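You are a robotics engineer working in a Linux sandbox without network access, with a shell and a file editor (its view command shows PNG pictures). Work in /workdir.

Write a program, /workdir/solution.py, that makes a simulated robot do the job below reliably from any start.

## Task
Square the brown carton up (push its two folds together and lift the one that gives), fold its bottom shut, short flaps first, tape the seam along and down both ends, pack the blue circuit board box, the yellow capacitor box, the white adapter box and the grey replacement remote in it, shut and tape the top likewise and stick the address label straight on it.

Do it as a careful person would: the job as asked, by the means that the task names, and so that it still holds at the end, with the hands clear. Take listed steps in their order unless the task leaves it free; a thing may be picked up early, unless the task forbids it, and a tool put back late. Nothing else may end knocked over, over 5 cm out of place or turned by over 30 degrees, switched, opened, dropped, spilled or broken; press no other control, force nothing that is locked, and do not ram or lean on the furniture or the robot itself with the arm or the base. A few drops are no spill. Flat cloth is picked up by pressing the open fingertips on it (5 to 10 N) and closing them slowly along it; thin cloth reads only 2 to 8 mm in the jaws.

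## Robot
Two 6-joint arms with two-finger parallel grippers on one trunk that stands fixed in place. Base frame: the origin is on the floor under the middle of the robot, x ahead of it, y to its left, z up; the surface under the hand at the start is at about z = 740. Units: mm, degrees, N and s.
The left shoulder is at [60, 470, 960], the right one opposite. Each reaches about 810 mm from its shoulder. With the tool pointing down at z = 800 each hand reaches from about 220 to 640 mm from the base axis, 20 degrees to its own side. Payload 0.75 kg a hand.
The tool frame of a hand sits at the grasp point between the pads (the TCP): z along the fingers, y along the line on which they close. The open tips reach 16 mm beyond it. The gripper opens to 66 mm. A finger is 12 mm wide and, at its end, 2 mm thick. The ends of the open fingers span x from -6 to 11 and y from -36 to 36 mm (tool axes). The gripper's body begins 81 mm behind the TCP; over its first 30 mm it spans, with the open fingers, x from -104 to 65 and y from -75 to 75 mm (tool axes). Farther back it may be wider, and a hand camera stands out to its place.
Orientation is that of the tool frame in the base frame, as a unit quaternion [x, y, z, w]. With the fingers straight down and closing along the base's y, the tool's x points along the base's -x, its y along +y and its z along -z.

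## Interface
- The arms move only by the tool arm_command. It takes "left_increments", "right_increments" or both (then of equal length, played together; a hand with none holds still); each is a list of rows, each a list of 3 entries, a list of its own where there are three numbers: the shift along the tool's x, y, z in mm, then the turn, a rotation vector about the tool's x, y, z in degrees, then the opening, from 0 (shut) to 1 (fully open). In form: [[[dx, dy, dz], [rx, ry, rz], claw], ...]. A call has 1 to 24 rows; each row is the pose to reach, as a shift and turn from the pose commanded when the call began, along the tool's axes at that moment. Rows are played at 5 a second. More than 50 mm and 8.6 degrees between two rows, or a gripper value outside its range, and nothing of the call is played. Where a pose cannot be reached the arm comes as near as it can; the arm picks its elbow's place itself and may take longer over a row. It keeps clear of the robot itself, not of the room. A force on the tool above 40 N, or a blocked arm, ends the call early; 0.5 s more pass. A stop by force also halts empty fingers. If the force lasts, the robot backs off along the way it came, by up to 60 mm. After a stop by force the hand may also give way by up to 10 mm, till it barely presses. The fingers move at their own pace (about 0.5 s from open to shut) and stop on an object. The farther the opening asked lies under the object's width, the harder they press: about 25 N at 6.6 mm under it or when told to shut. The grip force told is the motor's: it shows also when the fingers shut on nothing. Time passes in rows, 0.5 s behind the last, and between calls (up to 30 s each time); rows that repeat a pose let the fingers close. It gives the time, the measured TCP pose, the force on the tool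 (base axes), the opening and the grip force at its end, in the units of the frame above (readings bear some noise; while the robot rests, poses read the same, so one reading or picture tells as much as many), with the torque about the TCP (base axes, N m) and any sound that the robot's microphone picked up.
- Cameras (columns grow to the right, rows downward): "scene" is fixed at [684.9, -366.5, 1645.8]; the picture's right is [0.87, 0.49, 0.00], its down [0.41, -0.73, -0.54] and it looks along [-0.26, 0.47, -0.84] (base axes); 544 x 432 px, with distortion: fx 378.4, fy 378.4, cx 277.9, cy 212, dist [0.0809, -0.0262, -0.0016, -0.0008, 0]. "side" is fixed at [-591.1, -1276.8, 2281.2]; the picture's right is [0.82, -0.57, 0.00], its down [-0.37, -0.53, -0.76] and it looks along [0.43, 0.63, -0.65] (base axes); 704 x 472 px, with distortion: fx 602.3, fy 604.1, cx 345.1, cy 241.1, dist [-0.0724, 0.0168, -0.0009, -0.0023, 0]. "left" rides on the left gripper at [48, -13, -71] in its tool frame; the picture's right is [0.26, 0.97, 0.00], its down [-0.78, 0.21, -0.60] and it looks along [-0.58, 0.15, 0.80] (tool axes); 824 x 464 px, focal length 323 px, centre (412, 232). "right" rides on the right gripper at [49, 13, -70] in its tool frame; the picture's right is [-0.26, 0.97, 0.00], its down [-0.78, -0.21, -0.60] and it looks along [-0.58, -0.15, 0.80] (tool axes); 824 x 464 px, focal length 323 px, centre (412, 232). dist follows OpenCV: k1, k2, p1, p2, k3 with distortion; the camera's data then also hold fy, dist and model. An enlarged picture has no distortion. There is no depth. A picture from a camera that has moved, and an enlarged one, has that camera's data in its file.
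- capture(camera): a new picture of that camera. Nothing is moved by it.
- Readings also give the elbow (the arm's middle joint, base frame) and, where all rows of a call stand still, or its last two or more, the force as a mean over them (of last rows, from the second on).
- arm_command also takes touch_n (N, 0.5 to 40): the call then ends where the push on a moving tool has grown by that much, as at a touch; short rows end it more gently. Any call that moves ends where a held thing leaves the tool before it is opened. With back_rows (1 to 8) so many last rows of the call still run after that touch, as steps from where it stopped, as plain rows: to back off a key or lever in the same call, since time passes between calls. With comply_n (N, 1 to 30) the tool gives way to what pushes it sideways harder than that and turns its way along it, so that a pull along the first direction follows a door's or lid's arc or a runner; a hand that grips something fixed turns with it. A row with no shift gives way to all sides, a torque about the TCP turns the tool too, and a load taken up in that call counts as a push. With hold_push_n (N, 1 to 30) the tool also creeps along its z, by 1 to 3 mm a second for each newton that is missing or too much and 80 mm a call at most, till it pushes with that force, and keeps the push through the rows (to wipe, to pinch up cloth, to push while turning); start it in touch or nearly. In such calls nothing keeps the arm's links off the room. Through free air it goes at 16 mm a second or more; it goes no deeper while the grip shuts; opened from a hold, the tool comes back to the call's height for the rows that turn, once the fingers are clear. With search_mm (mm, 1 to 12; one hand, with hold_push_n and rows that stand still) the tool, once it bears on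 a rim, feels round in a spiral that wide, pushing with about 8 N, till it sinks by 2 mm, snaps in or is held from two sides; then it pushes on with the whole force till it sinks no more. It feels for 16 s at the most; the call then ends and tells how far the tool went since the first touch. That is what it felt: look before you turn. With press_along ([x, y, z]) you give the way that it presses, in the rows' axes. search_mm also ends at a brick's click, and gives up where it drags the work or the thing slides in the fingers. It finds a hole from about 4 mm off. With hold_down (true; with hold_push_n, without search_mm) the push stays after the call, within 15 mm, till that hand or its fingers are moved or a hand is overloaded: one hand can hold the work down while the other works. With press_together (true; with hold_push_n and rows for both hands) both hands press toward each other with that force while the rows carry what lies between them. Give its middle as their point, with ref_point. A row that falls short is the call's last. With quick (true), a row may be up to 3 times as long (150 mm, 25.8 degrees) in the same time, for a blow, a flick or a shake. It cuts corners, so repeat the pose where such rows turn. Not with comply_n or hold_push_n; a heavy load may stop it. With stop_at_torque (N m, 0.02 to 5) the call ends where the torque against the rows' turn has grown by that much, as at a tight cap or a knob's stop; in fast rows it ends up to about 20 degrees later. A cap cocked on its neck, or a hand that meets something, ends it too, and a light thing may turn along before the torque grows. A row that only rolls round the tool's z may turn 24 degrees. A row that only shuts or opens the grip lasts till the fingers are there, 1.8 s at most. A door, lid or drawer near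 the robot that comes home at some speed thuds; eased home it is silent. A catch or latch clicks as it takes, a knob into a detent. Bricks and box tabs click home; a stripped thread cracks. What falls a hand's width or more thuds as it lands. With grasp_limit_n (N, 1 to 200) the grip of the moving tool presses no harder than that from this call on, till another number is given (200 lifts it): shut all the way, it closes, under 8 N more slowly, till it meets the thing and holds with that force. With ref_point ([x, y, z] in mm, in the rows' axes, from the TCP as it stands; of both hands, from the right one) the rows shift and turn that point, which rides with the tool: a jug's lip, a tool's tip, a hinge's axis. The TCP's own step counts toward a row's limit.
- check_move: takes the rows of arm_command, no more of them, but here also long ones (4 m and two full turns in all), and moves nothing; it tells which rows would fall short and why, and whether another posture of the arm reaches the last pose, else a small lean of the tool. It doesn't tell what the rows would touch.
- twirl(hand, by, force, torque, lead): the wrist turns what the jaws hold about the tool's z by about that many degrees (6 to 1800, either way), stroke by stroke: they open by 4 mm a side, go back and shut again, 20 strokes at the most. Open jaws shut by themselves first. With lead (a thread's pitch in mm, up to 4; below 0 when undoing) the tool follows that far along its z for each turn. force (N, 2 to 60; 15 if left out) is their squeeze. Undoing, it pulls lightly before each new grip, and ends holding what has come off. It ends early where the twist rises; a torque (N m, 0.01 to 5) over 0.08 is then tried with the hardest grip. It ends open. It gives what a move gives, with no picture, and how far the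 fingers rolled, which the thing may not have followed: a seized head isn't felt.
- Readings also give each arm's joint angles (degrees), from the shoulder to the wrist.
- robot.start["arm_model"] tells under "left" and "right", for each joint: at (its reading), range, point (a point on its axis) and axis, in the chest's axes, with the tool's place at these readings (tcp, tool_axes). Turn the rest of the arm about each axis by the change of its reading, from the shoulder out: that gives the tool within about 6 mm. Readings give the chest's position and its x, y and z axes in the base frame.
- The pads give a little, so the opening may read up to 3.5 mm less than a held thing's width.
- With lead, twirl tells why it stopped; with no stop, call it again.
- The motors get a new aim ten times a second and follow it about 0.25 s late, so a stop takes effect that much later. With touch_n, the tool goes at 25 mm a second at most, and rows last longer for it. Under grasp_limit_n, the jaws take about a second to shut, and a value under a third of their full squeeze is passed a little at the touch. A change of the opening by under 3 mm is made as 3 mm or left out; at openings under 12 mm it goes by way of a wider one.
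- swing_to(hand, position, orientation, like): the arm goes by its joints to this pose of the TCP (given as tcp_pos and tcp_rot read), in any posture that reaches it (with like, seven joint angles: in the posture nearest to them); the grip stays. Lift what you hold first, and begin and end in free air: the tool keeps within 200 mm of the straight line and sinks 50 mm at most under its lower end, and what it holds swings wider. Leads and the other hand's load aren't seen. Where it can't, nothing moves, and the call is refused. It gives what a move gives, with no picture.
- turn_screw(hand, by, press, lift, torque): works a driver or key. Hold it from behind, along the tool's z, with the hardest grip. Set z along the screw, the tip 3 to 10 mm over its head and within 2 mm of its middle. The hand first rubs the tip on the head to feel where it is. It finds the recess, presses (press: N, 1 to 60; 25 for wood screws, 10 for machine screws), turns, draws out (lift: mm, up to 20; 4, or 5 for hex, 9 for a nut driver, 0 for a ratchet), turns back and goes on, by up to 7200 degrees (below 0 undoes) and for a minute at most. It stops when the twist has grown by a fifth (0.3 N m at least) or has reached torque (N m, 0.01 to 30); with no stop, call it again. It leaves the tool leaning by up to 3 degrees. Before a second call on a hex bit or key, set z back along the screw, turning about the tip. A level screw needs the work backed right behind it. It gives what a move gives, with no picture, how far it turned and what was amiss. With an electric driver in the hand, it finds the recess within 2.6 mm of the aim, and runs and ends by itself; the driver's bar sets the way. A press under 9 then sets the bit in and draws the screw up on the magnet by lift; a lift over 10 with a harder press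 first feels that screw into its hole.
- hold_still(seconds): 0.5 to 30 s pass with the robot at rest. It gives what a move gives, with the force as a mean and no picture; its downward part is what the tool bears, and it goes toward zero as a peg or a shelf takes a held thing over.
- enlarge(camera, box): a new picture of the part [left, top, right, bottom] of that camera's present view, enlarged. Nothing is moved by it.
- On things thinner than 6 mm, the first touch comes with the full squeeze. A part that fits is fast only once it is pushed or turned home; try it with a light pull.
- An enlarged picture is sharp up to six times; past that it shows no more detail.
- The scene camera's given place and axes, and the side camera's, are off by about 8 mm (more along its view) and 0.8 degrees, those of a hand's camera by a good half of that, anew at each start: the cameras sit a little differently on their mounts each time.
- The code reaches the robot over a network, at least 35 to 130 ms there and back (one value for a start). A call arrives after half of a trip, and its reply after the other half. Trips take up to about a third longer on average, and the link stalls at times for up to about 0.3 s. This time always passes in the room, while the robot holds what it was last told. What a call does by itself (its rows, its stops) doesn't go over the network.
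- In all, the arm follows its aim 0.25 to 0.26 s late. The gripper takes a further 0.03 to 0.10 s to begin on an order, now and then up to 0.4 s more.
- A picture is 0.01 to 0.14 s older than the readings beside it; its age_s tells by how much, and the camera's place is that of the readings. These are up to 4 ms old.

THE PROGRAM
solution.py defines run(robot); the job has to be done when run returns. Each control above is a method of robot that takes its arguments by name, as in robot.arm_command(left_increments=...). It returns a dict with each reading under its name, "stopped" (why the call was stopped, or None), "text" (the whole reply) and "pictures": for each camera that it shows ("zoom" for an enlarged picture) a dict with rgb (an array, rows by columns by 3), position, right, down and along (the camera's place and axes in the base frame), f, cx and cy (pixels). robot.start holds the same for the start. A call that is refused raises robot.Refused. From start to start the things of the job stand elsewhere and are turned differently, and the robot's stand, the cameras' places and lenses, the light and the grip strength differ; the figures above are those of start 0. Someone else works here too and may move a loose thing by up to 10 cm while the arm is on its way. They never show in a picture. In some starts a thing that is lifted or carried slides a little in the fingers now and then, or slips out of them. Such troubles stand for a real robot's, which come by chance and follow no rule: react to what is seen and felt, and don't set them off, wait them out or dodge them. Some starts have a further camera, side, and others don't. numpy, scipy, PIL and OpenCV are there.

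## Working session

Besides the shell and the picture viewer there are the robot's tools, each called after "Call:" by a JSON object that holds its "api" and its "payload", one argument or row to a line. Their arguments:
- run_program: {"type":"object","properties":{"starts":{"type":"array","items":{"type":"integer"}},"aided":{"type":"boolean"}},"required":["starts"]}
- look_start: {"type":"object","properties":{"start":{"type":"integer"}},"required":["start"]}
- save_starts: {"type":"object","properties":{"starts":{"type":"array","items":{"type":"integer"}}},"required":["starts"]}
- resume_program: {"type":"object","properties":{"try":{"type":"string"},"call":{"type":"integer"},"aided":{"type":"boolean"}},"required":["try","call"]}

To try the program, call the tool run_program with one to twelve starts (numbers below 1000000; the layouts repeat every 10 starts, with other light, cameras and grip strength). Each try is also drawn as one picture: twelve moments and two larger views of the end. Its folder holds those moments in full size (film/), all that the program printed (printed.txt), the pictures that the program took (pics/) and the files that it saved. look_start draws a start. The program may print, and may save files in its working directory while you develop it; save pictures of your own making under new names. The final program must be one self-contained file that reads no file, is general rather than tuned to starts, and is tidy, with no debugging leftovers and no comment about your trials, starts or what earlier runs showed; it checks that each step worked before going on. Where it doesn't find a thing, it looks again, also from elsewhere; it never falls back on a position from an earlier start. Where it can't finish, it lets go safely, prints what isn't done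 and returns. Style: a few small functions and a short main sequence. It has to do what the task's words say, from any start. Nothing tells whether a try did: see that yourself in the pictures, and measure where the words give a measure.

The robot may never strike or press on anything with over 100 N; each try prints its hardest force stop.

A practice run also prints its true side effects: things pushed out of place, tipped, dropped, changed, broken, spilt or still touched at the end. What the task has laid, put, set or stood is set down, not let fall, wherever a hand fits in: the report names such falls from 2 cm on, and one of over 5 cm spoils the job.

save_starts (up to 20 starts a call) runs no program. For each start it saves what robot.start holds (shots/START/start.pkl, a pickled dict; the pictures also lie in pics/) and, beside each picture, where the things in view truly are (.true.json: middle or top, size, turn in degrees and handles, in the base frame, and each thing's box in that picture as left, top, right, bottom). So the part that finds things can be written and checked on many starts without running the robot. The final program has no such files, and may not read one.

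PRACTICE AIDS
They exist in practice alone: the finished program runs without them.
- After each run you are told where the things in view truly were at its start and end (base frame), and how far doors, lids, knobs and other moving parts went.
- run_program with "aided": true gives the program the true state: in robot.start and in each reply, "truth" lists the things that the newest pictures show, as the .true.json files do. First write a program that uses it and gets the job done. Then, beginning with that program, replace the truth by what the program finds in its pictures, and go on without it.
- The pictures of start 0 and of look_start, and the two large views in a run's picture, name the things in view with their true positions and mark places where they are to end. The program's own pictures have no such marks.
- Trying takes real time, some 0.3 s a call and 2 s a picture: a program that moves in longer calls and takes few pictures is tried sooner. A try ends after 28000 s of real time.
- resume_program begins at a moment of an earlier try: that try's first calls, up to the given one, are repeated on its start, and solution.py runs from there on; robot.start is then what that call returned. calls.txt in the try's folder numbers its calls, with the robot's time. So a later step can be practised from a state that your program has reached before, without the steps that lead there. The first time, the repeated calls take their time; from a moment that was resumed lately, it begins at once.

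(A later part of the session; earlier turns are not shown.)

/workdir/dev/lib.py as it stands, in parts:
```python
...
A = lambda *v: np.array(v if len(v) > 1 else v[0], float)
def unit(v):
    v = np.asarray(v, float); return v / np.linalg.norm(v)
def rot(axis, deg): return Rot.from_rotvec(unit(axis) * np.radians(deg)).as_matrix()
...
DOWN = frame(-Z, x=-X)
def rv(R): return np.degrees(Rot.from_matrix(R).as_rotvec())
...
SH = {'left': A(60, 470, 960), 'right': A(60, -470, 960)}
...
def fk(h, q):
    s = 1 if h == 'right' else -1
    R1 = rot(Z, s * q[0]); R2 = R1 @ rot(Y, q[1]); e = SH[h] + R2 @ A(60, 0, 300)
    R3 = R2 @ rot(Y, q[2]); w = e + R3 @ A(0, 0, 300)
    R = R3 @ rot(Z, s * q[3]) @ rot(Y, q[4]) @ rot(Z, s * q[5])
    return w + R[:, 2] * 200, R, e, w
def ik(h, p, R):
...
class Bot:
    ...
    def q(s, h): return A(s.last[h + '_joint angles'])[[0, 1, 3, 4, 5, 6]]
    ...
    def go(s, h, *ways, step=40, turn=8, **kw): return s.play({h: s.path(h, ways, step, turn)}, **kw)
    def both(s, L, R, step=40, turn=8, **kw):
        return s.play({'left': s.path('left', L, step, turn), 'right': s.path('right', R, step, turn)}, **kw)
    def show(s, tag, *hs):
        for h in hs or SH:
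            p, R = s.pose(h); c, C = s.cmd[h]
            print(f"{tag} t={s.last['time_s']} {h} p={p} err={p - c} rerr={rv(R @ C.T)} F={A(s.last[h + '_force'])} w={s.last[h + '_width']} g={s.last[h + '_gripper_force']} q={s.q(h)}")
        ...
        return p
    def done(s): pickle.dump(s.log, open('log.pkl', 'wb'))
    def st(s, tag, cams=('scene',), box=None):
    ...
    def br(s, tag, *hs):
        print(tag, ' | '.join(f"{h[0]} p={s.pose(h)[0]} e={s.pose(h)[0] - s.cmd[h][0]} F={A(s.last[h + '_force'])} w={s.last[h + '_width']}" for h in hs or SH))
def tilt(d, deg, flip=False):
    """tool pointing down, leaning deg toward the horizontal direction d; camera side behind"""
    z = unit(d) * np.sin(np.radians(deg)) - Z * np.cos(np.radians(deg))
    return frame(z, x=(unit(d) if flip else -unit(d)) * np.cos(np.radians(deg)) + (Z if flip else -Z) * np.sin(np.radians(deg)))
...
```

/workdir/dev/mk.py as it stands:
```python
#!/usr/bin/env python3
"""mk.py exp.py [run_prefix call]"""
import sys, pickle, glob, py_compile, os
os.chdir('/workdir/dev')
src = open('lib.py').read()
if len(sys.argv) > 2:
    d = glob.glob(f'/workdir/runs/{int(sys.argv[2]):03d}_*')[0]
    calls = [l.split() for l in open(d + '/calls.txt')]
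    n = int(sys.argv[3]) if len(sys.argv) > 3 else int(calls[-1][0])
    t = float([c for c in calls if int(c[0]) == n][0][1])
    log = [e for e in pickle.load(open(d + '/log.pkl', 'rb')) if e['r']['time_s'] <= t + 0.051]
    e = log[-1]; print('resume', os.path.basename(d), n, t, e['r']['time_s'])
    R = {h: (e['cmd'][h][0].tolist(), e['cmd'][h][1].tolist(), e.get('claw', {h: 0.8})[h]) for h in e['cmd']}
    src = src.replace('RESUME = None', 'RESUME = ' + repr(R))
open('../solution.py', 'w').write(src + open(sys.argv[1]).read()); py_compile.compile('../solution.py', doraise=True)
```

Call:
{"api": "run_program", "payload": {
  "starts": [8,3]
}}

```text
start 8: the program ran to its end; ended at 130 s after 78 calls; force stops 0; side effects: none; picture: runs/008_start8/film.png
truly, at the start (base frame, mm): brown carton middle [412.0, 220.0, 742.0], turned -91.0 degrees; blue circuit board box middle [409.0, 531.0, 753.0], turned -24.0 degrees; brown carton inside top [367.0, 221.0, 818.0], turned -91.0 degrees; yellow capacitor box middle [395.0, 393.0, 755.0], turned -31.0 degrees; white adapter box middle [513.0, 410.0, 757.0], turned -62.0 degrees; grey replacement remote middle [383.0, -254.0, 749.0], turned 172.0 degrees; address label middle [653.0, 489.0, 815.0], turned -105.0 degrees; brown carton back bottom flap middle [321.0, 71.0, 751.0], turned to 0.0 degrees (shut 90.0, open 0.0); brown carton right bottom flap middle [325.0, 36.0, 744.0], turned to -0.0 degrees (shut 90.0, open 0.0); brown carton back wall middle [410.0, 70.0, 751.0], turned to 178.0 degrees (shut 90.0, open 0.0); brown carton right wall middle [410.0, 35.0, 744.0], turned to 2.0 degrees (shut 90.0, open 0.0); brown carton right top flap middle [494.0, 34.0, 744.0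], turned to -0.0 degrees (shut 90.0, open 0.0); brown carton front bottom flap middle [323.0, 221.0, 742.0], turned to 0.0 degrees (shut 90.0, open 0.0); brown carton back top flap middle [499.0, 69.0, 751.0], turned to 0.0 degrees (shut 90.0, open 0.0); red tape gun middle [442.0, -138.0, 769.0], turned 0.0 degrees; brown carton left bottom flap middle [327.0, 256.0, 748.0], turned to 0.0 degrees (shut 90.0, open 0.0)
truly, at the end (base frame, mm): brown carton middle [412.0, 220.0, 742.0], turned -91.0 degrees; blue circuit board box middle [409.0, 531.0, 753.0], turned -24.0 degrees; brown carton inside top [367.0, 221.0, 818.0], turned -91.0 degrees; yellow capacitor box middle [395.0, 393.0, 755.0], turned -31.0 degrees; white adapter box middle [513.0, 410.0, 757.0], turned -62.0 degrees; grey replacement remote middle [383.0, -254.0, 749.0], turned 172.0 degrees; address label middle [653.0, 489.0, 815.0], turned -105.0 degrees; red screen brush middle [318.0, -478.0, 785.0], turned -90.0 degrees; green polish jar middle [322.0, -538.0, 769.0], turned -90.0 degrees; screen care caddy middle [502.0, -465.0, 755.0], turned -90.0 degrees; brown carton back wall middle [410.0, 70.0, 751.0], turned to 178.0 degrees (shut 90.0, open 0.0); brown carton back top flap middle [499.0, 69.0, 751.0], turned to 0.0 degrees (shut 90.0, open 0.0); brown carton front top flap middle [500.0, 219.0, 742.0], turned to 0.0 degrees (shut 90.0, open 0.0); brown carton left wall middle [412.0, 255.0, 748.0], turned to 2.0 degrees (shut 90.0, open 0.0); brown carton right wall middle [410.0, 35.0, 744.0], turned to 2.0 degrees (shut 90.0, open 0.0); brown carton left top flap middle [497.0, 254.0, 748.0], turned to 0.0 degrees (shut 90.0, open 0.0)
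truly, parts that move: brown carton back bottom flap turns from 90 (shut) to 0 (open) degrees: 0 at the start, 0 to 0 on the way, 0 at the end; brown carton right bottom flap turns from 90 (shut) to 0 (open) degrees: -0 at the start, -0 to -0 on the way, -0 at the end; brown carton back wall turns from 90 (shut) to 0 (open) degrees: 178 at the start, 178 to 178 on the way, 178 at the end; brown carton right wall turns from 90 (shut) to 0 (open) degrees: 2 at the start, 2 to 2 on the way, 2 at the end; brown carton right top flap turns from 90 (shut) to 0 (open) degrees: -0 at the start, -0 to -0 on the way, -0 at the end; brown carton front bottom flap turns from 90 (shut) to 0 (open) degrees: 0 at the start, 0 to 0 on the way, 0 at the end; brown carton back top flap turns from 90 (shut) to 0 (open) degrees: 0 at the start, 0 to 0 on the way, 0 at the end; brown carton left bottom flap turns from 90 (shut) to 0 (open) degrees: 0 at the start, 0 to 0 on the way, 0 at the end

start 3: the program ran to its end; ended at 124 s after 78 calls; force stops 0; side effects: none; picture: runs/008_start3/film.png
truly, at the start (base frame, mm): brown carton middle [421.0, 206.0, 742.0], turned -83.0 degrees; blue circuit board box middle [353.0, 543.0, 753.0], turned 30.0 degrees; brown carton inside top [376.0, 201.0, 818.0], turned -83.0 degrees; yellow capacitor box middle [340.0, 414.0, 755.0], turned -103.0 degrees; white adapter box middle [496.0, 416.0, 757.0], turned -49.0 degrees; grey replacement remote middle [451.0, -303.0, 749.0], turned -15.0 degrees; address label middle [614.0, 496.0, 815.0], turned -73.0 degrees; brown carton back bottom flap middle [350.0, 47.0, 751.0], turned to 0.0 degrees (shut 90.0, open 0.0); brown carton back wall middle [438.0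, 58.0, 751.0], turned to 178.0 degrees (shut 90.0, open 0.0); brown carton right wall middle [442.0, 23.0, 744.0], turned to 2.0 degrees (shut 90.0, open 0.0); brown carton front bottom flap middle [332.0, 196.0, 742.0], turned to 0.0 degrees (shut 90.0, open 0.0); brown carton left bottom flap middle [332.0, 231.0, 748.0], turned to 0.0 degrees (shut 90.0, open 0.0); red tape gun middle [466.0, -152.0, 769.0], turned 0.0 degrees; brown carton back top flap middle [526.0, 68.0, 751.0], turned to 0.0 degrees (shut 90.0, open 0.0); brown carton left wall middle [417.0, 241.0, 748.0], turned to 2.0 degrees (shut 90.0, open 0.0); brown carton front top flap middle [509.0, 217.0, 742.0], turned to 0.0 degrees (shut 90.0, open 0.0)
truly, at the end (base frame, mm): brown carton middle [421.0, 206.0, 742.0], turned -83.0 degrees; blue circuit board box middle [353.0, 543.0, 753.0], turned 30.0 degrees; brown carton inside top [376.0, 201.0, 818.0], turned -83.0 degrees; yellow capacitor box middle [340.0, 414.0, 755.0], turned -103.0 degrees; white adapter box middle [496.0, 416.0, 757.0], turned -49.0 degrees; grey replacement remote middle [451.0, -303.0, 749.0], turned -15.0 degrees; address label middle [614.0, 496.0, 815.0], turned -73.0 degrees; brown carton left top flap middle [501.0, 251.0, 748.0], turned to 0.0 degrees (shut 90.0, open 0.0); brown carton front top flap middle [509.0, 217.0, 742.0], turned to 0.0 degrees (shut 90.0, open 0.0); brown carton left wall middle [417.0, 241.0, 748.0], turned to 2.0 degrees (shut 90.0, open 0.0); red tape gun middle [466.0, -152.0, 769.0], turned 0.0 degrees; brown carton left bottom flap middle [332.0, 231.0, 748.0], turned to 0.0 degrees (shut 90.0, open 0.0); brown carton front bottom flap middle [332.0, 196.0, 742.0],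 turned to 0.0 degrees (shut 90.0, open 0.0); brown carton back top flap middle [526.0, 68.0, 751.0], turned to 0.0 degrees (shut 90.0, open 0.0); brown carton back wall middle [438.0, 58.0, 751.0], turned to 178.0 degrees (shut 90.0, open 0.0); carton leaflet middle [724.0, 163.0, 873.0], turned -87.0 degrees
truly, parts that move: brown carton back bottom flap turns from 90 (shut) to 0 (open) degrees: 0 at the start, 0 to 0 on the way, 0 at the end; brown carton back wall turns from 90 (shut) to 0 (open) degrees: 178 at the start, 178 to 178 on the way, 178 at the end; brown carton right wall turns from 90 (shut) to 0 (open) degrees: 2 at the start, 2 to 2 on the way, 2 at the end; brown carton front bottom flap turns from 90 (shut) to 0 (open) degrees: 0 at the start, 0 to 0 on the way, 0 at the end; brown carton left bottom flap turns from 90 (shut) to 0 (open) degrees: 0 at the start, 0 to 0 on the way, 0 at the end; brown carton back top flap turns from 90 (shut) to 0 (open) degrees: 0 at the start, 0 to 0 on the way, 0 at the end; brown carton left wall turns from 90 (shut) to 0 (open) degrees: 2 at the start, 2 to 2 on the way, 2 at the end; brown carton front top flap turns from 90 (shut) to 0 (open) degrees: 0 at the start, 0 to 0 on the way, 0 at the end
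```

```bash
cd /workdir/dev; cat > ana1.py <<'EOF'
exec(open('/workdir/dev/lib.py').read())
import matplotlib
EOF
python3 -c "import matplotlib" 2>&1; cat > ana1.py <<'EOF'
exec(open('/workdir/dev/lib.py').read())
np.set_printoptions(precision=2)
def jac(h,q):
    p0,R0=fk(h,q)[:2]; J=np.zeros((6,6))
    for i in range(6):
        d=q.copy(); d[i]+=0.01; p,R=fk(h,d)[:2]
        J[:3,i]=(p-p0)/1000/np.radians(0.01); J[3:,i]=rv(R@R0.T)/0.01
    return J
for run in ['008_start8','008_start3']:
  log=pickle.load(open(f'/workdir/runs/{run}/log.pkl','rb'))
  for h in SH:
    E=[];T=[];Q=[];D=[];prev=None;G=[]
    for e in log:
        r=e['r']; p=A(r[h+'_tcp_pos']); q=A(r[h+'_joint angles'])[[0,1,3,4,5,6]]
        qc=min(ik(h,*e['cmd'][h]),key=lambda s:np.abs(s-q).max())
        tau=jac(h,q).T@np.r_[r[h+'_force'],r[h+'_ft_torque']]
        E.append(q-qc);T.append(tau);Q.append(q);D.append(q-prev if prev is not None else q*0);prev=q
    E,T,Q,D=map(np.array,(E,T,Q,D))
    print(run,h)
    for i in range(6):
        M=np.c_[E[:,i],np.ones(len(E))]
        c,res=np.linalg.lstsq(M,T[:,i],rcond=None)[:2]
        up=D[:,i]>3; dn=D[:,i]<-3
        print(f' j{i} k={c[0]:.3f} Nm/deg ({np.degrees(c[0]):.1f}) off={c[1]:.2f} res={np.sqrt(res[0]/len(E)):.3f} | E up {E[up,i].mean():.2f}+-{E[up,i].std():.2f} dn {E[dn,i].mean():.2f}+-{E[dn,i].std():.2f} range {E[:,i].min():.2f} {E[:,i].max():.2f} | T up {T[up,i].mean():.2f} dn {T[dn,i].mean():.2f}')
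    if h=='right' and run=='008_start8':
        for k in range(14): print(Q[k],D[k],E[k],T[k])
EOF
python3 ana1.py
```

```text
Traceback (most recent call last):
  File "<string>", line 1, in <module>
    import matplotlib
ModuleNotFoundError: No module named 'matplotlib'
008_start8 left
 j0 k=0.379 Nm/deg (21.7) off=0.08 res=0.581 | E up -0.01+-0.19 dn 0.23+-0.14 range -0.32 0.69 | T up -0.33 dn 0.31
 j1 k=0.176 Nm/deg (10.1) off=0.13 res=0.742 | E up -0.19+-0.33 dn 0.97+-0.77 range -0.69 2.33 | T up -0.15 dn 0.51
 j2 k=3.596 Nm/deg (206.0) off=0.53 res=0.845 | E up -0.43+-0.35 dn 0.21+-0.52 range -0.94 1.18 | T up -1.37 dn 1.53
 j3 k=-0.084 Nm/deg (-4.8) off=-0.08 res=0.276 | E up -0.58+-0.46 dn -0.17+-0.36 range -1.90 0.44 | T up -0.03 dn -0.03
 j4 k=-0.577 Nm/deg (-33.0) off=0.15 res=1.206 | E up -0.12+-0.29 dn 0.32+-0.40 range -0.77 0.88 | T up 0.32 dn -0.29
 j5 k=0.000 Nm/deg (0.0) off=-0.00 res=0.036 | E up -0.08+-0.32 dn 0.34+-0.33 range -0.48 1.34 | T up 0.00 dn -0.00
008_start8 right
 j0 k=0.356 Nm/deg (20.4) off=0.09 res=0.593 | E up -0.58+-0.43 dn -0.40+-0.39 range -1.56 0.26 | T up -0.39 dn 0.13
 j1 k=0.096 Nm/deg (5.5) off=0.18 res=0.419 | E up -1.07+-0.22 dn 0.45+-0.40 range -1.39 1.19 | T up 0.19 dn 0.24
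 j2 k=3.520 Nm/deg (201.7) off=-0.96 res=0.887 | E up -0.11+-0.31 dn 0.70+-0.26 range -0.58 1.01 | T up -1.44 dn 1.94
 j3 k=0.073 Nm/deg (4.2) off=-0.05 res=0.223 | E up 1.02+-0.57 dn 1.10+-0.70 range -0.12 2.47 | T up 0.05 dn 0.02
 j4 k=-0.529 Nm/deg (-30.3) off=-0.21 res=1.015 | E up -0.40+-0.38 dn 0.15+-0.37 range -0.96 0.97 | T up 0.63 dn -0.80
 j5 k=0.017 Nm/deg (1.0) off=0.01 res=0.030 | E up -1.02+-0.65 dn -0.62+-0.53 range -2.26 0.48 | T up -0.01 dn 0.00
[  4.2 -23.3 127.6  31.9  75.5  83.1] [ 0. -0.  0.  0.  0.  0.] [-0.43  0.36  0.21  0.94  0.08 -1.11] [-0.79 -0.12 -2.15  0.21 -1.44 -0.02]
[  1.7 -20.2 126.5  33.8  77.   78.8] [-2.5  3.1 -1.1  1.9  1.5 -4.3] [-0.82 -0.86  0.93  1.11  0.34 -1.13] [ 0.82  0.06  1.47 -0.13  0.7  -0.03]
[  1.6 -20.1 126.6  34.5  77.4  78. ] [-0.1  0.1  0.1  0.7  0.4 -0.8] [-0.79 -0.61  0.11  0.83  0.32 -1.01] [ 0.09 -0.61 -1.06  0.43 -0.3   0.01]
[  1.6 -20.1 126.7  34.5  77.5  78. ] [0.  0.  0.1 0.  0.1 0. ] [-0.79 -0.61  0.21  0.83  0.42 -1.01] [ 0.01 -0.36 -0.44  0.09 -0.08 -0.02]
[  9.1 -20.7 147.4  34.6  36.3 -64.8] [   7.5   -0.6   20.7    0.1  -41.2 -142.8] [-0.18 -0.35 -0.07  1.74  0.63 -1.43] [-0.19 -0.37 -1.06  0.08 -0.3  -0.04]
[ 11.5 -21.4 148.7  30.5  33.9 -60.5] [ 2.4 -0.7  1.3 -4.1 -2.4  4.3] [-0.78  0.58 -0.28  2.47  0.86 -2.08] [-0.73  0.07 -1.69 -0.02 -0.99 -0.01]
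[  6.8 -21.6 150.9  33.6  33.8 -68.5] [-4.7 -0.2  2.2  3.1 -0.1 -8. ] [ 0.26  0.26 -0.13  1.45  0.03 -1.04] [-0.09 -0.03 -1.63  0.27 -0.97  0.01]
[ 51.5  -0.4  90.    4.1  81.7 111.8] [ 44.7  21.2 -60.9 -29.5  47.9 180.3] [-0.25 -1.07  0.77  0.05 -0.49 -0.63] [-0.17  0.7   2.44 -0.26  1.26 -0.05]
[ 52.    1.9  85.4   2.5  85.8 112.5] [ 0.5  2.3 -4.6 -1.6  4.1  0.7] [-0.43 -1.22  0.94  0.58 -0.62 -0.19] [-0.1   0.33  2.1  -0.04  1.27  0.  ]
[ 53.1   2.   82.9   2.   90.1 111.5] [ 1.1  0.1 -2.5 -0.5  4.3 -1. ] [-0.16 -0.04  0.83  0.17 -0.61  0.2 ] [-0.32  0.93  1.51 -0.13  0.47  0.05]
[  3.3 -23.  117.2  27.7  68.4 -25.7] [ -49.8  -25.    34.3   25.7  -21.7 -137.2] [-1.11 -0.39  0.33  1.47  0.27 -1.28] [ 0.01 -0.23 -1.11  0.24 -0.68 -0.02]
[  7.5 -23.8 117.7  25.2  67.2 -21.9] [ 4.2 -0.8  0.5 -2.5 -1.2  3.8] [-1.56  0.63 -0.08  1.77  0.97 -1.72] [-0.64  0.1  -1.87  0.07 -1.17 -0.04]
[  5.9 -25.7 118.2  26.2  70.7 -23.1] [-1.6 -1.9  0.5  1.   3.5 -1.2] [-1.17  0.41  0.11  1.44  0.18 -1.27] [-0.25 -0.04 -1.85  0.34 -1.3   0.02]
[  4.3  -4.  114.4  29.   77.1 -43.9] [ -1.6  21.7  -3.8   2.8   6.4 -20.8] [-0.68 -0.85  0.99  1.03 -0.03 -0.67] [ 0.29  0.12  2.1  -0.43  1.08  0.02]
008_start3 left
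 j0 k=0.240 Nm/deg (13.7) off=0.12 res=0.689 | E up -0.17+-0.10 dn 0.14+-0.15 range -0.46 0.44 | T up -0.05 dn 0.51
 j1 k=0.095 Nm/deg (5.4) off=0.15 res=0.732 | E up -0.04+-0.68 dn 1.23+-0.97 range -0.64 2.38 | T up 0.26 dn 0.27
 j2 k=3.813 Nm/deg (218.4) off=0.93 res=1.020 | E up -0.55+-0.45 dn 0.22+-0.27 range -1.21 0.85 | T up -1.79 dn 2.48
 j3 k=-0.118 Nm/deg (-6.8) off=-0.05 res=0.287 | E up -0.22+-0.29 dn 0.06+-0.28 range -1.05 0.72 | T up -0.08 dn -0.03
 j4 k=-2.039 Nm/deg (-116.8) off=0.45 res=1.244 | E up -0.16+-0.21 dn 0.30+-0.31 range -0.45 0.78 | T up 1.00 dn -1.06
 j5 k=0.002 Nm/deg (0.1) off=-0.00 res=0.027 | E up -0.25+-0.27 dn 0.22+-0.29 range -0.66 0.98 | T up 0.00 dn -0.00
008_start3 right
 j0 k=-0.339 Nm/deg (-19.4) off=-0.18 res=0.650 | E up -0.47+-0.28 dn -0.45+-0.34 range -1.32 0.23 | T up -0.31 dn 0.02
 j1 k=0.051 Nm/deg (2.9) off=0.13 res=0.645 | E up -0.93+-0.42 dn 0.29+-0.85 range -1.41 2.07 | T up 0.24 dn 0.37
 j2 k=3.186 Nm/deg (182.6) off=-1.15 res=0.990 | E up 0.06+-0.45 dn 0.95+-0.46 range -0.86 1.62 | T up -1.31 dn 1.72
 j3 k=-0.152 Nm/deg (-8.7) off=0.17 res=0.311 | E up 0.99+-0.49 dn 1.23+-0.58 range -0.28 2.05 | T up 0.01 dn 0.10
 j4 k=-0.137 Nm/deg (-7.9) off=0.09 res=1.198 | E up -0.85+-0.22 dn -0.31+-0.50 range -1.23 1.07 | T up 0.59 dn 0.08
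 j5 k=0.009 Nm/deg (0.5) off=0.01 res=0.031 | E up -0.74+-0.60 dn -0.52+-0.54 range -1.87 0.78 | T up -0.01 dn 0.00
```

```bash
cd /workdir/dev; cat > ana1.py <<'EOF'
exec(open('/workdir/dev/lib.py').read())
from scipy.optimize import least_squares
np.set_printoptions(precision=2)
def jac(h,q):
    p0,R0=fk(h,q)[:2]; J=np.zeros((6,6))
    for i in range(6):
        d=q.copy(); d[i]+=0.01; p,R=fk(h,d)[:2]
        J[:3,i]=(p-p0)/1000/np.radians(0.01); J[3:,i]=rv(R@R0.T)/0.01
    return J
for runs,st in [(['008_start8'],8),(['008_start3'],3),(['007_start8'],8)]:
  log=sum([pickle.load(open(f'/workdir/runs/{run}/log.pkl','rb')) for run in runs],[])
  if runs[0][:3]=='007': log=log[:7]
  s0=pickle.load(open(f'/workdir/shots/{st}/start.pkl','rb'))
  for h in SH:
    p0=A(s0[h+'_tcp_pos']);R0=Rot.from_quat(s0[h+'_tcp_rot']).as_matrix()
    Q=[A(e['r'][h+'_joint angles'])[[0,1,3,4,5,6]] for e in log]; J=[jac(h,q) for q in Q]
    W=np.array([np.r_[e['r'][h+'_force'],e['r'][h+'_ft_torque']] for e in log])
    def Es(x):
        D=DOWN@R0.T; out=[]
        for e,q in zip(log,Q):
            p,R=e['cmd'][h]
            out.append(q-min(ik(h,p0+x+D@(p-p0),D@R),key=lambda s:np.abs(s-q).max()))
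        return np.array(out)
    def res(x,mode):
        E=np.radians(Es(x[6:9]))*x[:6]; o=[]
        for j,t,w in zip(J,E,W):
            if mode==0: o.append(np.linalg.lstsq(j[:3].T,t,rcond=None)[0]-w[:3])
            elif mode==1: o.append(np.linalg.solve(j.T,t)[:3]-w[:3])
            else: o.append(np.linalg.solve(j[:3,:3].T,t[:3])-w[:3])
        return np.r_[np.ravel(o),x[6:9]*0.3,(x[:6]-A(100,200,200,50,40,10))*0.002]
    for mode in (0,1,2):
        r=least_squares(res,np.r_[100,200,200,50,40,10,0,0,0.],args=(mode,),loss='soft_l1')
        print(runs,h,mode,r.x,np.sqrt(np.mean(r.fun**2)).round(2), W[:,:3].std().round(2))
    E=Es(r.x[6:9]); D=np.diff(Q,axis=0); E=E[1:]
    if len(E)>20: print('  up',A([E[D[:,i]>3,i].mean() for i in range(6)]),'dn',A([E[D[:,i]<-3,i].mean() for i in range(6)]),'sd',A([E[D[:,i]>3,i].std() for i in range(6)]))
EOF
python3 ana1.py
```

```text
['008_start8'] left 0 [ 93.4   36.16 278.03 109.46  69.19  10.     0.42  -0.06   1.41] 1.9 4.01
['008_start8'] left 1 [  9.05  61.77 100.53  -3.78  12.11   6.46   1.52  -0.48   0.57] 1.42 4.01
['008_start8'] left 2 [ 38.54  35.45 140.05  50.    40.    10.     1.02  -0.27   1.3 ] 2.08 4.01
  up [ 0.03 -0.15 -0.19 -0.61 -0.13 -0.16] dn [ 0.24  1.01  0.52 -0.12  0.37  0.28] sd [0.17 0.32 0.36 0.43 0.29 0.27]
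['008_start8'] right 0 [ 49.08  51.49 299.31  36.1   39.62  10.     1.47   0.64   5.52] 1.85 3.56Traceback (most recent call last):
  File "/workdir/dev/ana1.py", line 32, in <module>
    r=least_squares(res,np.r_[100,200,200,50,40,10,0,0,0.],args=(mode,),loss='soft_l1')
    return func(*args, **kwargs)
    result = trf(vector_fun.fun, vector_fun.jac, x0, f0, J0, lb, ub, ftol, xtol,
                 gtol, max_nfev, x_scale, loss_function, tr_solver,
                 tr_options.copy(), verbose, callback=callback_wrapped)
    return trf_no_bounds(
        fun, jac, x0, f0, J0, ftol, xtol, gtol, max_nfev, x_scale,
        loss_function, tr_solver, tr_options, verbose, callback=callback)
    f_new = fun(x_new)
    self._update_fun()
    ~~~~~~~~~~~~~~~~^^
    self.f = self.fun_wrapped(xp_copy(self.x))
             ~~~~~~~~~~~~~~~~^^^^^^^^^^^^^^^^^
    return np.atleast_1d(self.fun(x))
                         ~~~~~~~~^^^
    return self.f(x, *self.args, **self.kwargs)
           ~~~~~~^^^^^^^^^^^^^^^^^^^^^^^^^^^^^^
  File "/workdir/dev/ana1.py", line 25, in res
    E=np.radians(Es(x[6:9]))*x[:6]; o=[]
                 ~~^^^^^^^^
  File "/workdir/dev/ana1.py", line 22, in Es
    out.append(q-min(ik(h,p0+x+D@(p-p0),D@R),key=lambda s:np.abs(s-q).max()))
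                 ~~~^^^^^^^^^^^^^^^^^^^^^^^^^^^^^^^^^^^^^^^^^^^^^^^^^^^^^^^^
ValueError: min() iterable argument is empty
```

```bash
cd /workdir/dev; cat >> lib.py <<'EOF'
def jac(h, q):
    p0, R0 = fk(h, q)[:2]; J = np.zeros((6, 6))
    for i in range(6):
        d = q.copy(); d[i] += 0.01; p, R = fk(h, d)[:2]
        J[:3, i] = (p - p0) / 1000 / np.radians(0.01); J[3:, i] = rv(R @ R0.T) / 0.01
    return J
EOF
cat > ana1.py <<'EOF'
exec(open('/workdir/dev/lib.py').read())
np.set_printoptions(precision=2)
for run,sel in [('007_start8',[3,4,5,6,8,9,10]),('005_start9',[-1]),('006_start9',[0])]:
  log=pickle.load(open(f'/workdir/runs/{run}/log.pkl','rb'))
  for h in SH:
    for k in sel:
        e=log[k];r=e['r']; q=A(r[h+'_joint angles'])[[0,1,3,4,5,6]]
        qc=min(ik(h,*e['cmd'][h]),key=lambda s:np.abs(s-q).max()); J=jac(h,q)
        print(run[:3],h[0],k,'E',q-qc,'JF',J[:3].T@r[h+'_force'],'T',r[h+'_ft_torque'])
EOF
python3 ana1.py
```

```text
007 l 3 E [-0.   -0.56 -0.43 -0.58  0.48  0.56] JF [-0.18 -1.28 -1.07 -0.06 -0.26  0.  ] T [0.12, 0.18, -0.02]
007 l 4 E [-0.85 -0.76  0.21 -0.8   0.15  0.62] JF [-1.64 -0.91  2.25 -0.53  1.58  0.  ] T [0.0, -0.3, 0.17]
007 l 5 E [-0.98 -0.78  0.19 -0.91  0.2   0.79] JF [-2.   -2.06  2.21 -0.65  1.89  0.  ] T [0.13, -0.41, 0.17]
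007 l 6 E [-1.7  -0.82  0.5  -1.22  0.34  1.18] JF [-3.66 -0.77  3.58 -1.19  2.35  0.  ] T [-0.01, -0.3, 0.3]
007 l 8 E [-0.96 -0.26  0.61 -0.54 -0.24  0.06] JF [-2.71  0.85  3.08 -0.88  1.62  0.  ] T [-0.05, -0.06, 0.11]
007 l 9 E [-2.05 -0.52  0.96 -1.38 -0.04 -0.1 ] JF [-5.2   1.74  4.99 -1.68  2.55  0.  ] T [0.03, -0.06, 0.09]
007 l 10 E [-3.03 -0.6   1.14 -2.02  0.14 -0.04] JF [-8.11  1.87  6.28 -2.64  3.38  0.  ] T [0.1, -0.34, 0.09]
007 r 3 E [ 0.11 -1.13 -0.15  0.31  0.45 -0.27] JF [-0.08 -3.96 -1.02 -0.03  0.78 -0.  ] T [-0.16, 0.37, 0.01]
007 r 4 E [-0.32 -1.32  0.31  0.09  0.39 -0.79] JF [-0.99 -1.36  3.36 -0.32  3.46 -0.  ] T [-0.03, 0.2, 0.12]
007 r 5 E [-0.63 -1.5   0.51 -0.12  0.25 -0.9 ] JF [-1.6  -1.16  2.84 -0.52  3.01  0.  ] T [-0.01, 0.16, 0.13]
007 r 6 E [-1.04 -1.46  0.71 -0.23  1.02 -0.49] JF [-2.82 -2.33  4.54 -0.93  5.19  0.  ] T [0.02, 0.31, -0.06]
007 r 8 E [-0.6  -0.72  1.11 -0.73 -0.14 -0.95] JF [-2.29  2.75  5.41 -0.73  3.89 -0.  ] T [0.13, -0.04, 0.22]
007 r 9 E [-1.09 -0.6   1.39 -1.25  0.24 -1.62] JF [-4.55  3.53  7.27 -1.47  5.53  0.  ] T [0.15, 0.0, 0.4]
007 r 10 E [-1.67 -0.67  1.48 -1.78  0.92 -2.57] JF [-6.71  4.    8.42 -2.18  6.79  0.  ] T [0.15, 0.03, 0.72]
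005 l -1 E [-0.79 -0.37 -0.45 -1.12  0.5   0.84] JF [-2.97 -3.67 -0.23 -0.76  0.72  0.  ] T [0.12, -0.1, 0.16]
005 r -1 E [-2.72 -0.69  0.36 -0.91  0.7  -2.05] JF [-6.27  0.31  4.2  -2.11  4.84  0.  ] T [0.04, 0.09, 0.48]
006 l 0 E [-1.59 -0.37 -0.34 -1.6   0.52  1.41] JF [-5.24 -3.82  0.22 -1.47  0.83  0.  ] T [0.17, -0.16, 0.39]
006 r 0 E [-3.49 -0.32 -0.66 -1.78  1.65 -2.62] JF [-9.82 -1.    3.02 -2.93  5.04 -0.  ] T [-0.03, 0.11, 0.71]
```

```bash
cd /workdir/dev; python3 - <<'EOF'
s=open('lib.py').read()
s=s.replace("""    def done(s):""","""    def swing(s, h, p, R, **kw):
        s.last = s.r.swing_to(hand=h, position=list(map(float, p)), orientation=Rot.from_matrix(R).as_quat().tolist(), **kw)
        s.cmd[h] = (A(p), R); s.log.append(dict(cmd=dict(s.cmd), claw=dict(s.claw), r={k: v for k, v in s.last.items() if k not in ('pictures', 'text')}))
    def done(s):""")
s+='''KQ = A(2.7, 4.6, 4.0, 1.3, 4.0, 0.25)
def loaded(h, p, R, F, *claw):
    """pose to command so that the tool at (p, R) pushes with F"""
    q = ik(h, A(p), R)[0]
    return (*fk(h, q + jac(h, q)[:3].T @ A(F) / KQ)[:2], *claw)
'''
open('lib.py','w').write(s)
EOF
cat > e2.py <<'EOF'
def run(robot):
    b = Bot(robot)
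    b.swing('left', A(400, 330, 920), tilt(-Y, 0)); b.swing('right', A(400, -50, 900), tilt(Y, 0)); b.show('sw')
    tip = A(-6, 0, 16)
    for tl, tr in [(15, 0), (15, 6), (15, 12), (8, 6), (25, 18)]:
        b.st('c', ('scene', 'left'))
        t = b.truth['brown carton']; c = A(t['centre']); c[2] = 740
        u = rot(Z, t['yaw'] + 180) @ X; v = np.cross(u, Z)
        RR = tilt(u, tr); RL = tilt(-u, tl)
        pr = c - u * 260 + Z * 12 * np.sin(np.radians(tr)) - RR @ tip; pl = c + u * 110 + Z * 12 * np.sin(np.radians(tl)) - RL @ tip
        b.both([(pl + Z * 50 + u * 8, RL, 0.8), (pl + u * 8,)], [(pr + Z * 50 - u * 6, RR, 0.8), (pr - u * 6,)], step=20)
        b.both([loaded('left', pl + u * 8, RL, -Z * 5)], [loaded('right', pr - u * 6, RR, -Z * 5)]); b.br('dn')
        b.both([loaded('left', pl, RL, -Z * 3 - u * 22)], [loaded('right', pr, RR, u * 22 - Z * 2)], step=4, turn=1); b.br('push')
        b.go('right', loaded('right', pr + Z * 45 + u * 5, RR, u * 22), step=5); b.br('lift')
        b.st(f'T{tl}_{tr}', ('scene', 'right'))
        if b.truth.get('brown carton left wall', b.truth.get('brown carton right wall'))['now'] > 4: break
        b.go('right', loaded('right', pr, RR, u * 22), step=10)
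        b.both([(pl + u * 5,), (pl + u * 5 + Z * 100,)], [(pr - u * 5,), (pr - u * 5 + Z * 100,)], step=20)
    b.done()
EOF
./mk.py e2.py
```

```text
(no output)
```

Call:
{"api": "run_program", "payload": {
  "starts": [3],
  "aided": true
}}

```text
start 3: the program ran to its end; ended at 28 s after 20 calls; force stops 1, the hardest at 40 N; side effects: so carton right is still touched; so carton back is still touched; so carton left is still touched; picture: runs/009_start3/film.png
truly, at the start (base frame, mm): brown carton middle [421.0, 206.0, 742.0], turned -83.0 degrees; blue circuit board box middle [353.0, 543.0, 753.0], turned 30.0 degrees; brown carton inside top [376.0, 201.0, 818.0], turned -83.0 degrees; yellow capacitor box middle [340.0, 414.0, 755.0], turned -103.0 degrees; white adapter box middle [496.0, 416.0, 757.0], turned -49.0 degrees; grey replacement remote middle [451.0, -303.0, 749.0], turned -15.0 degrees; address label middle [614.0, 496.0, 815.0], turned -73.0 degrees; brown carton back bottom flap middle [350.0, 47.0, 751.0], turned to 0.0 degrees (shut 90.0, open 0.0); brown carton back wall middle [438.0, 58.0, 751.0], turned to 178.0 degrees (shut 90.0, open 0.0); brown carton right wall middle [442.0, 23.0, 744.0], turned to 2.0 degrees (shut 90.0, open 0.0); brown carton front bottom flap middle [332.0, 196.0, 742.0], turned to 0.0 degrees (shut 90.0, open 0.0); brown carton left bottom flap middle [332.0, 231.0, 748.0], turned to 0.0 degrees (shut 90.0, open 0.0); red tape gun middle [466.0, -152.0, 769.0], turned 0.0 degrees; brown carton back top flap middle [526.0, 68.0, 751.0], turned to 0.0 degrees (shut 90.0, open 0.0); brown carton left wall middle [417.0, 241.0, 748.0], turned to 2.0 degrees (shut 90.0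, open 0.0); brown carton front top flap middle [509.0, 217.0, 742.0], turned to 0.0 degrees (shut 90.0, open 0.0)
truly, at the end (base frame, mm): brown carton middle [419.0, 215.0, 742.0], turned -85.0 degrees; blue circuit board box middle [353.0, 543.0, 753.0], turned 30.0 degrees; brown carton inside top [375.0, 211.0, 818.0], turned -85.0 degrees; yellow capacitor box middle [340.0, 414.0, 755.0], turned -103.0 degrees; white adapter box middle [496.0, 416.0, 757.0], turned -49.0 degrees; grey replacement remote middle [451.0, -303.0, 749.0], turned -15.0 degrees; address label middle [614.0, 496.0, 815.0], turned -73.0 degrees; brown carton left wall middle [416.0, 252.0, 761.0], turned to 11.9 degrees (shut 90.0, open 0.0); brown carton right wall middle [435.0, 32.0, 757.0], turned to 11.9 degrees (shut 90.0, open 0.0); brown carton left bottom flap middle [332.0, 245.0, 761.0], turned to 0.0 degrees (shut 90.0, open 0.0); brown carton back wall middle [432.0, 69.0, 776.0], turned to 168.1 degrees (shut 90.0, open 0.0); red tape gun middle [466.0, -152.0, 769.0], turned 0.0 degrees; brown carton right bottom flap middle [351.0, 25.0, 757.0], turned to 0.2 degrees (shut 90.0, open 0.0); brown carton left top flap middle [501.0, 259.0, 761.0], turned to 0.0 degrees (shut 90.0, open 0.0); brown carton right top flap middle [520.0, 40.0, 757.0], turned to 0.2 degrees (shut 90.0, open 0.0); brown carton back bottom flap middle [344.0, 61.0, 776.0], turned to 0.0 degrees (shut 90.0, open 0.0)
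truly, parts that move: brown carton back bottom flap turns from 90 (shut) to 0 (open) degrees: 0 at the start, 0 to 0 on the way, 0 at the end; brown carton back wall turns from 90 (shut) to 0 (open) degrees: 178 at the start, 168.1 to 178 on the way, 168.1 at the end; brown carton right wall turns from 90 (shut) to 0 (open) degrees: 2 at the start, 2 to 11.9 on the way, 11.9 at the end; brown carton front bottom flap turns from 90 (shut) to 0 (open) degrees: 0 at the start, 0 to 0.1 on the way, 0.1 at the end; brown carton left bottom flap turns from 90 (shut) to 0 (open) degrees: 0 at the start, 0 to 0 on the way, 0 at the end; brown carton back top flap turns from 90 (shut) to 0 (open) degrees: 0 at the start, 0 to 0 on the way, 0 at the end; brown carton left wall turns from 90 (shut) to 0 (open) degrees: 2 at the start, 2 to 11.9 on the way, 11.9 at the end; brown carton front top flap turns from 90 (shut) to 0 (open) degrees: 0 at the start, 0 to 0 on the way, 0 at the end
sw t=3.9 left p=[399.7 331.  919.3] err=[-0.3  1.  -0.7] rerr=[0.2 0.5 0.2] F=[0.8 0.8 2.9] w=66.0 g=0.1 q=[ 22.2   7.6 108.2   0.   64.7 -67.7]
sw t=3.9 right p=[397.6 -50.5 894.7] err=[-2.4 -0.5 -5.3] rerr=[-0.7  0.7  0. ] F=[-4.5 -4.1 -0.1] w=66.0 g=0.0 q=[ 51.2  42.3  56.9   0.   81.9 -38.8]
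c C[421, 206, 742] y-83 t0 bbf=0 btf=0 bw=178 fbf=0 lbf=0 ltf=0 lw=2 rw=2
dn l p=[406.4 333.  757.8] e=[ 4.1 -0.9  4.1] F=[ 3.5 -0.6 11.7] w=52.8 | r p=[452.5 -66.3 753.4] e=[1.2 0.6 5.1] F=[ 3.8  3.9 16.1] w=52.2
STOP stopped in row 14 (right hand): the force on the tool passed its limit at 40 N (the readings are from after the stop); the commanded pose is now the measured one
push l p=[403.9 321.7 757.9] e=[0. 0. 0.] F=[0.4 1.6 6.7] w=53.4 | r p=[451.4 -63.5 753.7] e=[0. 0. 0.] F=[6.2 6.7 4.6] w=52.5
lift l p=[405.7 327.4 757.9] e=[1.8 5.7 0. ] F=[-1.4  9.5  9.8] w=53.4 | r p=[447.8 -56.  781.1] e=[ 23.  -38.6 -30. ] F=[  1.1 -21.4  -3.2] w=52.8
T15_0 C[421, 212, 750] y-85 t5 bbf=0 bw=178 fbf=0 lbf=0 ltf=0 lw=2 rbf=-0 rtf=-0 rw=2
c C[419, 215, 742] y-84 t0 bbf=0 bw=178 fbf=0 lbf=0 ltf=0 lw=2 rbf=0 rw=2
dn l p=[407.7 341.1 759.8] e=[ 5.2 -2.   6. ] F=[ 1.9 -0.8  3. ] w=53.1 | r p=[448.4 -56.6 760.8] e=[ 3.7  3.7 12.1] F=[2.4 2.7 2.8] w=53.1
push l p=[405.3 331.1 759.1] e=[-0.  17.4 -1.5] F=[-7.9 22.5  6.2] w=53.1 | r p=[448.2 -52.8 760.3] e=[ 26.7 -36.1  -5.9] F=[ -6.5 -34.7   2.4] w=52.8
lift l p=[405.9 330.9 759.2] e=[ 0.6 17.2 -1.4] F=[-7.  22.5  5.5] w=53.1 | r p=[441.  -50.4 782.9] e=[ 21.1 -38.9 -30.1] F=[  0.8 -22.9  -2.4] w=53.1
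T15_6 C[419, 215, 742] y-85 t0 bbf=0 bw=168 lbf=0 ltf=0 lw=12 rbf=0 rtf=0 rw=12
```

```bash
cd /workdir/dev; cat > e3.py <<'EOF'
def run(robot):
    b = Bot(robot); u = rot(Z, 95) @ X; tip = A(-6, 0, 16)
    H = A(419, 215, 743) - u * 110
    pl = H + u * 220
    def fold(a, r=150): a = np.radians(a); return H + r * (-u * np.cos(a) + Z * np.sin(a))
    def rpose(a, P, back=0):
        R = tilt(u, 6 + a * 0.35); f = fold(a); d = unit(pl - f)
        return loaded('right', f - Z * 6 - R @ tip - u * back, R, d * P)
    def lpose(t, P):
        R = tilt(-u, t); return loaded('left', pl - Z * 3 + Z * 12 * np.sin(np.radians(t)) - R @ tip, R, -u * P - Z * 5)
    a0 = 14
    for a1, tl in ((30, 20), (50, 30), (70, 35)):
        b.both([lpose(tl, 5)], [rpose(a, 5) for a in np.arange(a0 + 4, a1 + .1, 4)], step=15); b.br(f'a{a1}'); b.st(f'a{a1}', ('scene', 'left'))
        b.go('right', *[rpose(a, 0, 5) for a in np.arange(a1 - 4, max(a1 - 40, 10), -4)], step=15); b.br('rel'); b.st(f'rel{a1}', ('scene',))
        a0 = max(a1 - 40, 10)
    b.done()
EOF
./mk.py e3.py 9 20
```

```text
resume 009_start3 20 28.1 27.9
```

Call:
{"api": "resume_program", "payload": {
  "try": "009_start3",
  "call": 20,
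  "aided": true
}}

```text
start 3: the program ran to its end; ended at 44 s after 15 calls; force stops 1, the hardest at 40 N; side effects: none; picture: runs/010_start3/film.png
truly, at the start (base frame, mm): brown carton middle [421.0, 206.0, 742.0], turned -83.0 degrees; blue circuit board box middle [353.0, 543.0, 753.0], turned 30.0 degrees; brown carton inside top [376.0, 201.0, 818.0], turned -83.0 degrees; yellow capacitor box middle [340.0, 414.0, 755.0], turned -103.0 degrees; white adapter box middle [496.0, 416.0, 757.0], turned -49.0 degrees; grey replacement remote middle [451.0, -303.0, 749.0], turned -15.0 degrees; address label middle [614.0, 496.0, 815.0], turned -73.0 degrees; brown carton back bottom flap middle [350.0, 47.0, 751.0], turned to 0.0 degrees (shut 90.0, open 0.0); brown carton back wall middle [438.0, 58.0, 751.0], turned to 178.0 degrees (shut 90.0, open 0.0); brown carton right wall middle [442.0, 23.0, 744.0], turned to 2.0 degrees (shut 90.0, open 0.0); brown carton front bottom flap middle [332.0, 196.0, 742.0], turned to 0.0 degrees (shut 90.0, open 0.0); brown carton left bottom flap middle [332.0, 231.0, 748.0], turned to 0.0 degrees (shut 90.0, open 0.0); red tape gun middle [466.0, -152.0, 769.0], turned 0.0 degrees; brown carton back top flap middle [526.0, 68.0, 751.0], turned to 0.0 degrees (shut 90.0, open 0.0); brown carton left wall middle [417.0, 241.0, 748.0], turned to 2.0 degrees (shut 90.0, open 0.0); brown carton front top flap middle [509.0, 217.0, 742.0], turned to 0.0 degrees (shut 90.0, open 0.0)
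truly, at the end (base frame, mm): brown carton middle [424.0, 213.0, 742.0], turned -84.0 degrees; blue circuit board box middle [353.0, 543.0, 753.0], turned 30.0 degrees; brown carton inside top [380.0, 209.0, 818.0], turned -84.0 degrees; yellow capacitor box middle [340.0, 414.0, 755.0], turned -103.0 degrees; white adapter box middle [496.0, 416.0, 757.0], turned -49.0 degrees; grey replacement remote middle [451.0, -303.0, 749.0], turned -15.0 degrees; address label middle [614.0, 496.0, 815.0], turned -73.0 degrees; brown carton left wall middle [420.0, 248.0, 748.0], turned to 2.1 degrees (shut 90.0, open 0.0); brown carton right wall middle [443.0, 29.0, 745.0], turned to 2.1 degrees (shut 90.0, open 0.0); brown carton left bottom flap middle [336.0, 239.0, 748.0], turned to 0.0 degrees (shut 90.0, open 0.0); brown carton left top flap middle [505.0, 257.0, 748.0], turned to 0.0 degrees (shut 90.0, open 0.0); brown carton back wall middle [440.0, 64.0, 751.0], turned to 177.9 degrees (shut 90.0, open 0.0); red tape gun middle [466.0, -152.0, 769.0], turned 0.0 degrees; brown carton right top flap middle [528.0, 38.0, 745.0], turned to 0.1 degrees (shut 90.0, open 0.0); brown carton back bottom flap middle [351.0, 55.0, 751.0], turned to 0.0 degrees (shut 90.0, open 0.0); brown carton front bottom flap middle [336.0, 204.0, 742.0], turned to 0.1 degrees (shut 90.0, open 0.0)
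truly, parts that move: brown carton back bottom flap turns from 90 (shut) to 0 (open) degrees: 0 at the start, 0 to 0 on the way, 0 at the end; brown carton back wall turns from 90 (shut) to 0 (open) degrees: 178 at the start, 160.3 to 178 on the way, 177.9 at the end; brown carton right wall turns from 90 (shut) to 0 (open) degrees: 2 at the start, 2 to 19.8 on the way, 2.1 at the end; brown carton front bottom flap turns from 90 (shut) to 0 (open) degrees: 0 at the start, 0 to 0.1 on the way, 0.1 at the end; brown carton left bottom flap turns from 90 (shut) to 0 (open) degrees: 0 at the start, 0 to 0 on the way, 0 at the end; brown carton back top flap turns from 90 (shut) to 0 (open) degrees: 0 at the start, 0 to 0 on the way, 0 at the end; brown carton left wall turns from 90 (shut) to 0 (open) degrees: 2 at the start, 2 to 19.8 on the way, 2.1 at the end; brown carton front top flap turns from 90 (shut) to 0 (open) degrees: 0 at the start, 0 to 0 on the way, 0 at the end
a30 l p=[412.7 337.7 758.9] e=[7.4 5.9 4. ] F=[0.5 7.4 4.4] w=52.8 | r p=[441.8 -41.6 807.1] e=[  6.9 -14.2 -19.4] F=[ 8.9 -0.3 -2.9] w=52.8
a30 C[426, 221, 744] y-86 t1 bbf=0 bw=160 lbf=0 ltf=0 lw=20 rbf=0 rtf=0 rw=20
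rel l p=[410.8 332.6 759. ] e=[5.5 0.8 4.1] F=[-0.2  0.   2.7] w=53.1 | r p=[445.  -53.1 796.7] e=[2.5 0.3 8.8] F=[-0.9 -2.3  1.9] w=53.1
rel30 C[425, 216, 742] y-85 t0 bw=178 fbf=0 lbf=0 ltf=0 lw=2 rbf=0 rtf=0 rw=2
a50 l p=[410.  332.5 759.8] e=[ 5.2 -1.4  5.3] F=[ 1.8 -0.8  1.9] w=53.1 | r p=[429.5  -4.1 840.8] e=[ -2.1  -7.5 -22.5] F=[-0.7  0.9 -4.1] w=53.1
a50 C[424, 213, 742] y-84 t0 bbf=0 bw=178 fbf=0 lbf=0 ltf=0 lw=2 rbf=0 rtf=0 rw=2
rel l p=[409.2 332.6 759.3] e=[ 4.4 -1.3  4.8] F=[ 0.5 -0.5  4.1] w=53.1 | r p=[443.3 -54.3 794.7] e=[ 0.8 -0.9  6.8] F=[-10.   -8.7   0.4] w=53.1
rel50 C[424, 213, 742] y-84 t0 bbf=0 bw=178 lbf=0 ltf=0 lw=2 rbf=0 rtf=0 rw=2
a70 l p=[409.8 333.8 759.7] e=[ 5.1 -1.   5.5] F=[0.9 0.3 5.7] w=52.8 | r p=[429.2  42.8 891.5] e=[ 1.8 -3.1  5.6] F=[ -9.6 -11.8  -1.4] w=53.1
a70 C[424, 213, 742] y-84 t0 bbf=0 bw=178 fbf=0 ftf=0 lbf=0 ltf=0 lw=2 rbf=0 rw=2
rel l p=[409.8 333.8 759.7] e=[ 5.1 -1.   5.5] F=[0.1 0.8 7.2] w=53.1 | r p=[438.3 -34.3 822.8] e=[ -2.5  -0.3 -11.5] F=[10.1 10.1 -2.3] w=53.1
rel70 C[424, 213, 742] y-84 t0 bbf=0 bw=178 lbf=0 ltf=0 lw=2 rbf=0 rtf=0 rw=2
```

```bash
cd /workdir/dev; cat > e3.py <<'EOF'
def run(robot):
    b = Bot(robot); u = rot(Z, 95) @ X; tip = A(-6, 0, 16)
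    H = A(419, 215, 743) - u * 110
    pl = H + u * 220
    def fold(a, r=150): a = np.radians(a); return H + r * (-u * np.cos(a) + Z * np.sin(a))
    def rpose(a, P, back=0):
        R = tilt(u, 6 + a * 0.45); f = fold(a); d = unit(pl - f)
        return loaded('right', f - R[:, 2] * -min(12, a / 2) - R @ tip - u * back, R, d * P)
    def lpose(t, P):
        R = tilt(-u, t); return loaded('left', pl - Z * 3 + Z * 12 * np.sin(np.radians(t)) - R @ tip, R, -u * P - Z * 5)
    a0 = 14
    for a1, tl, P in ((30, 20, 12), (45, 25, 8), (60, 30, 6), (75, 35, 6), (90, 38, 6)):
        b.both([lpose(tl, P)], [rpose(a, P) for a in np.arange(a0 + 3, a1 + .1, 3)], step=15); b.br(f'a{a1}'); b.st(f'a{a1}', ('scene', 'left'))
        a0 = a1
    b.done()
EOF
./mk.py e3.py 9 20
```

```text
resume 009_start3 20 28.1 27.9
```

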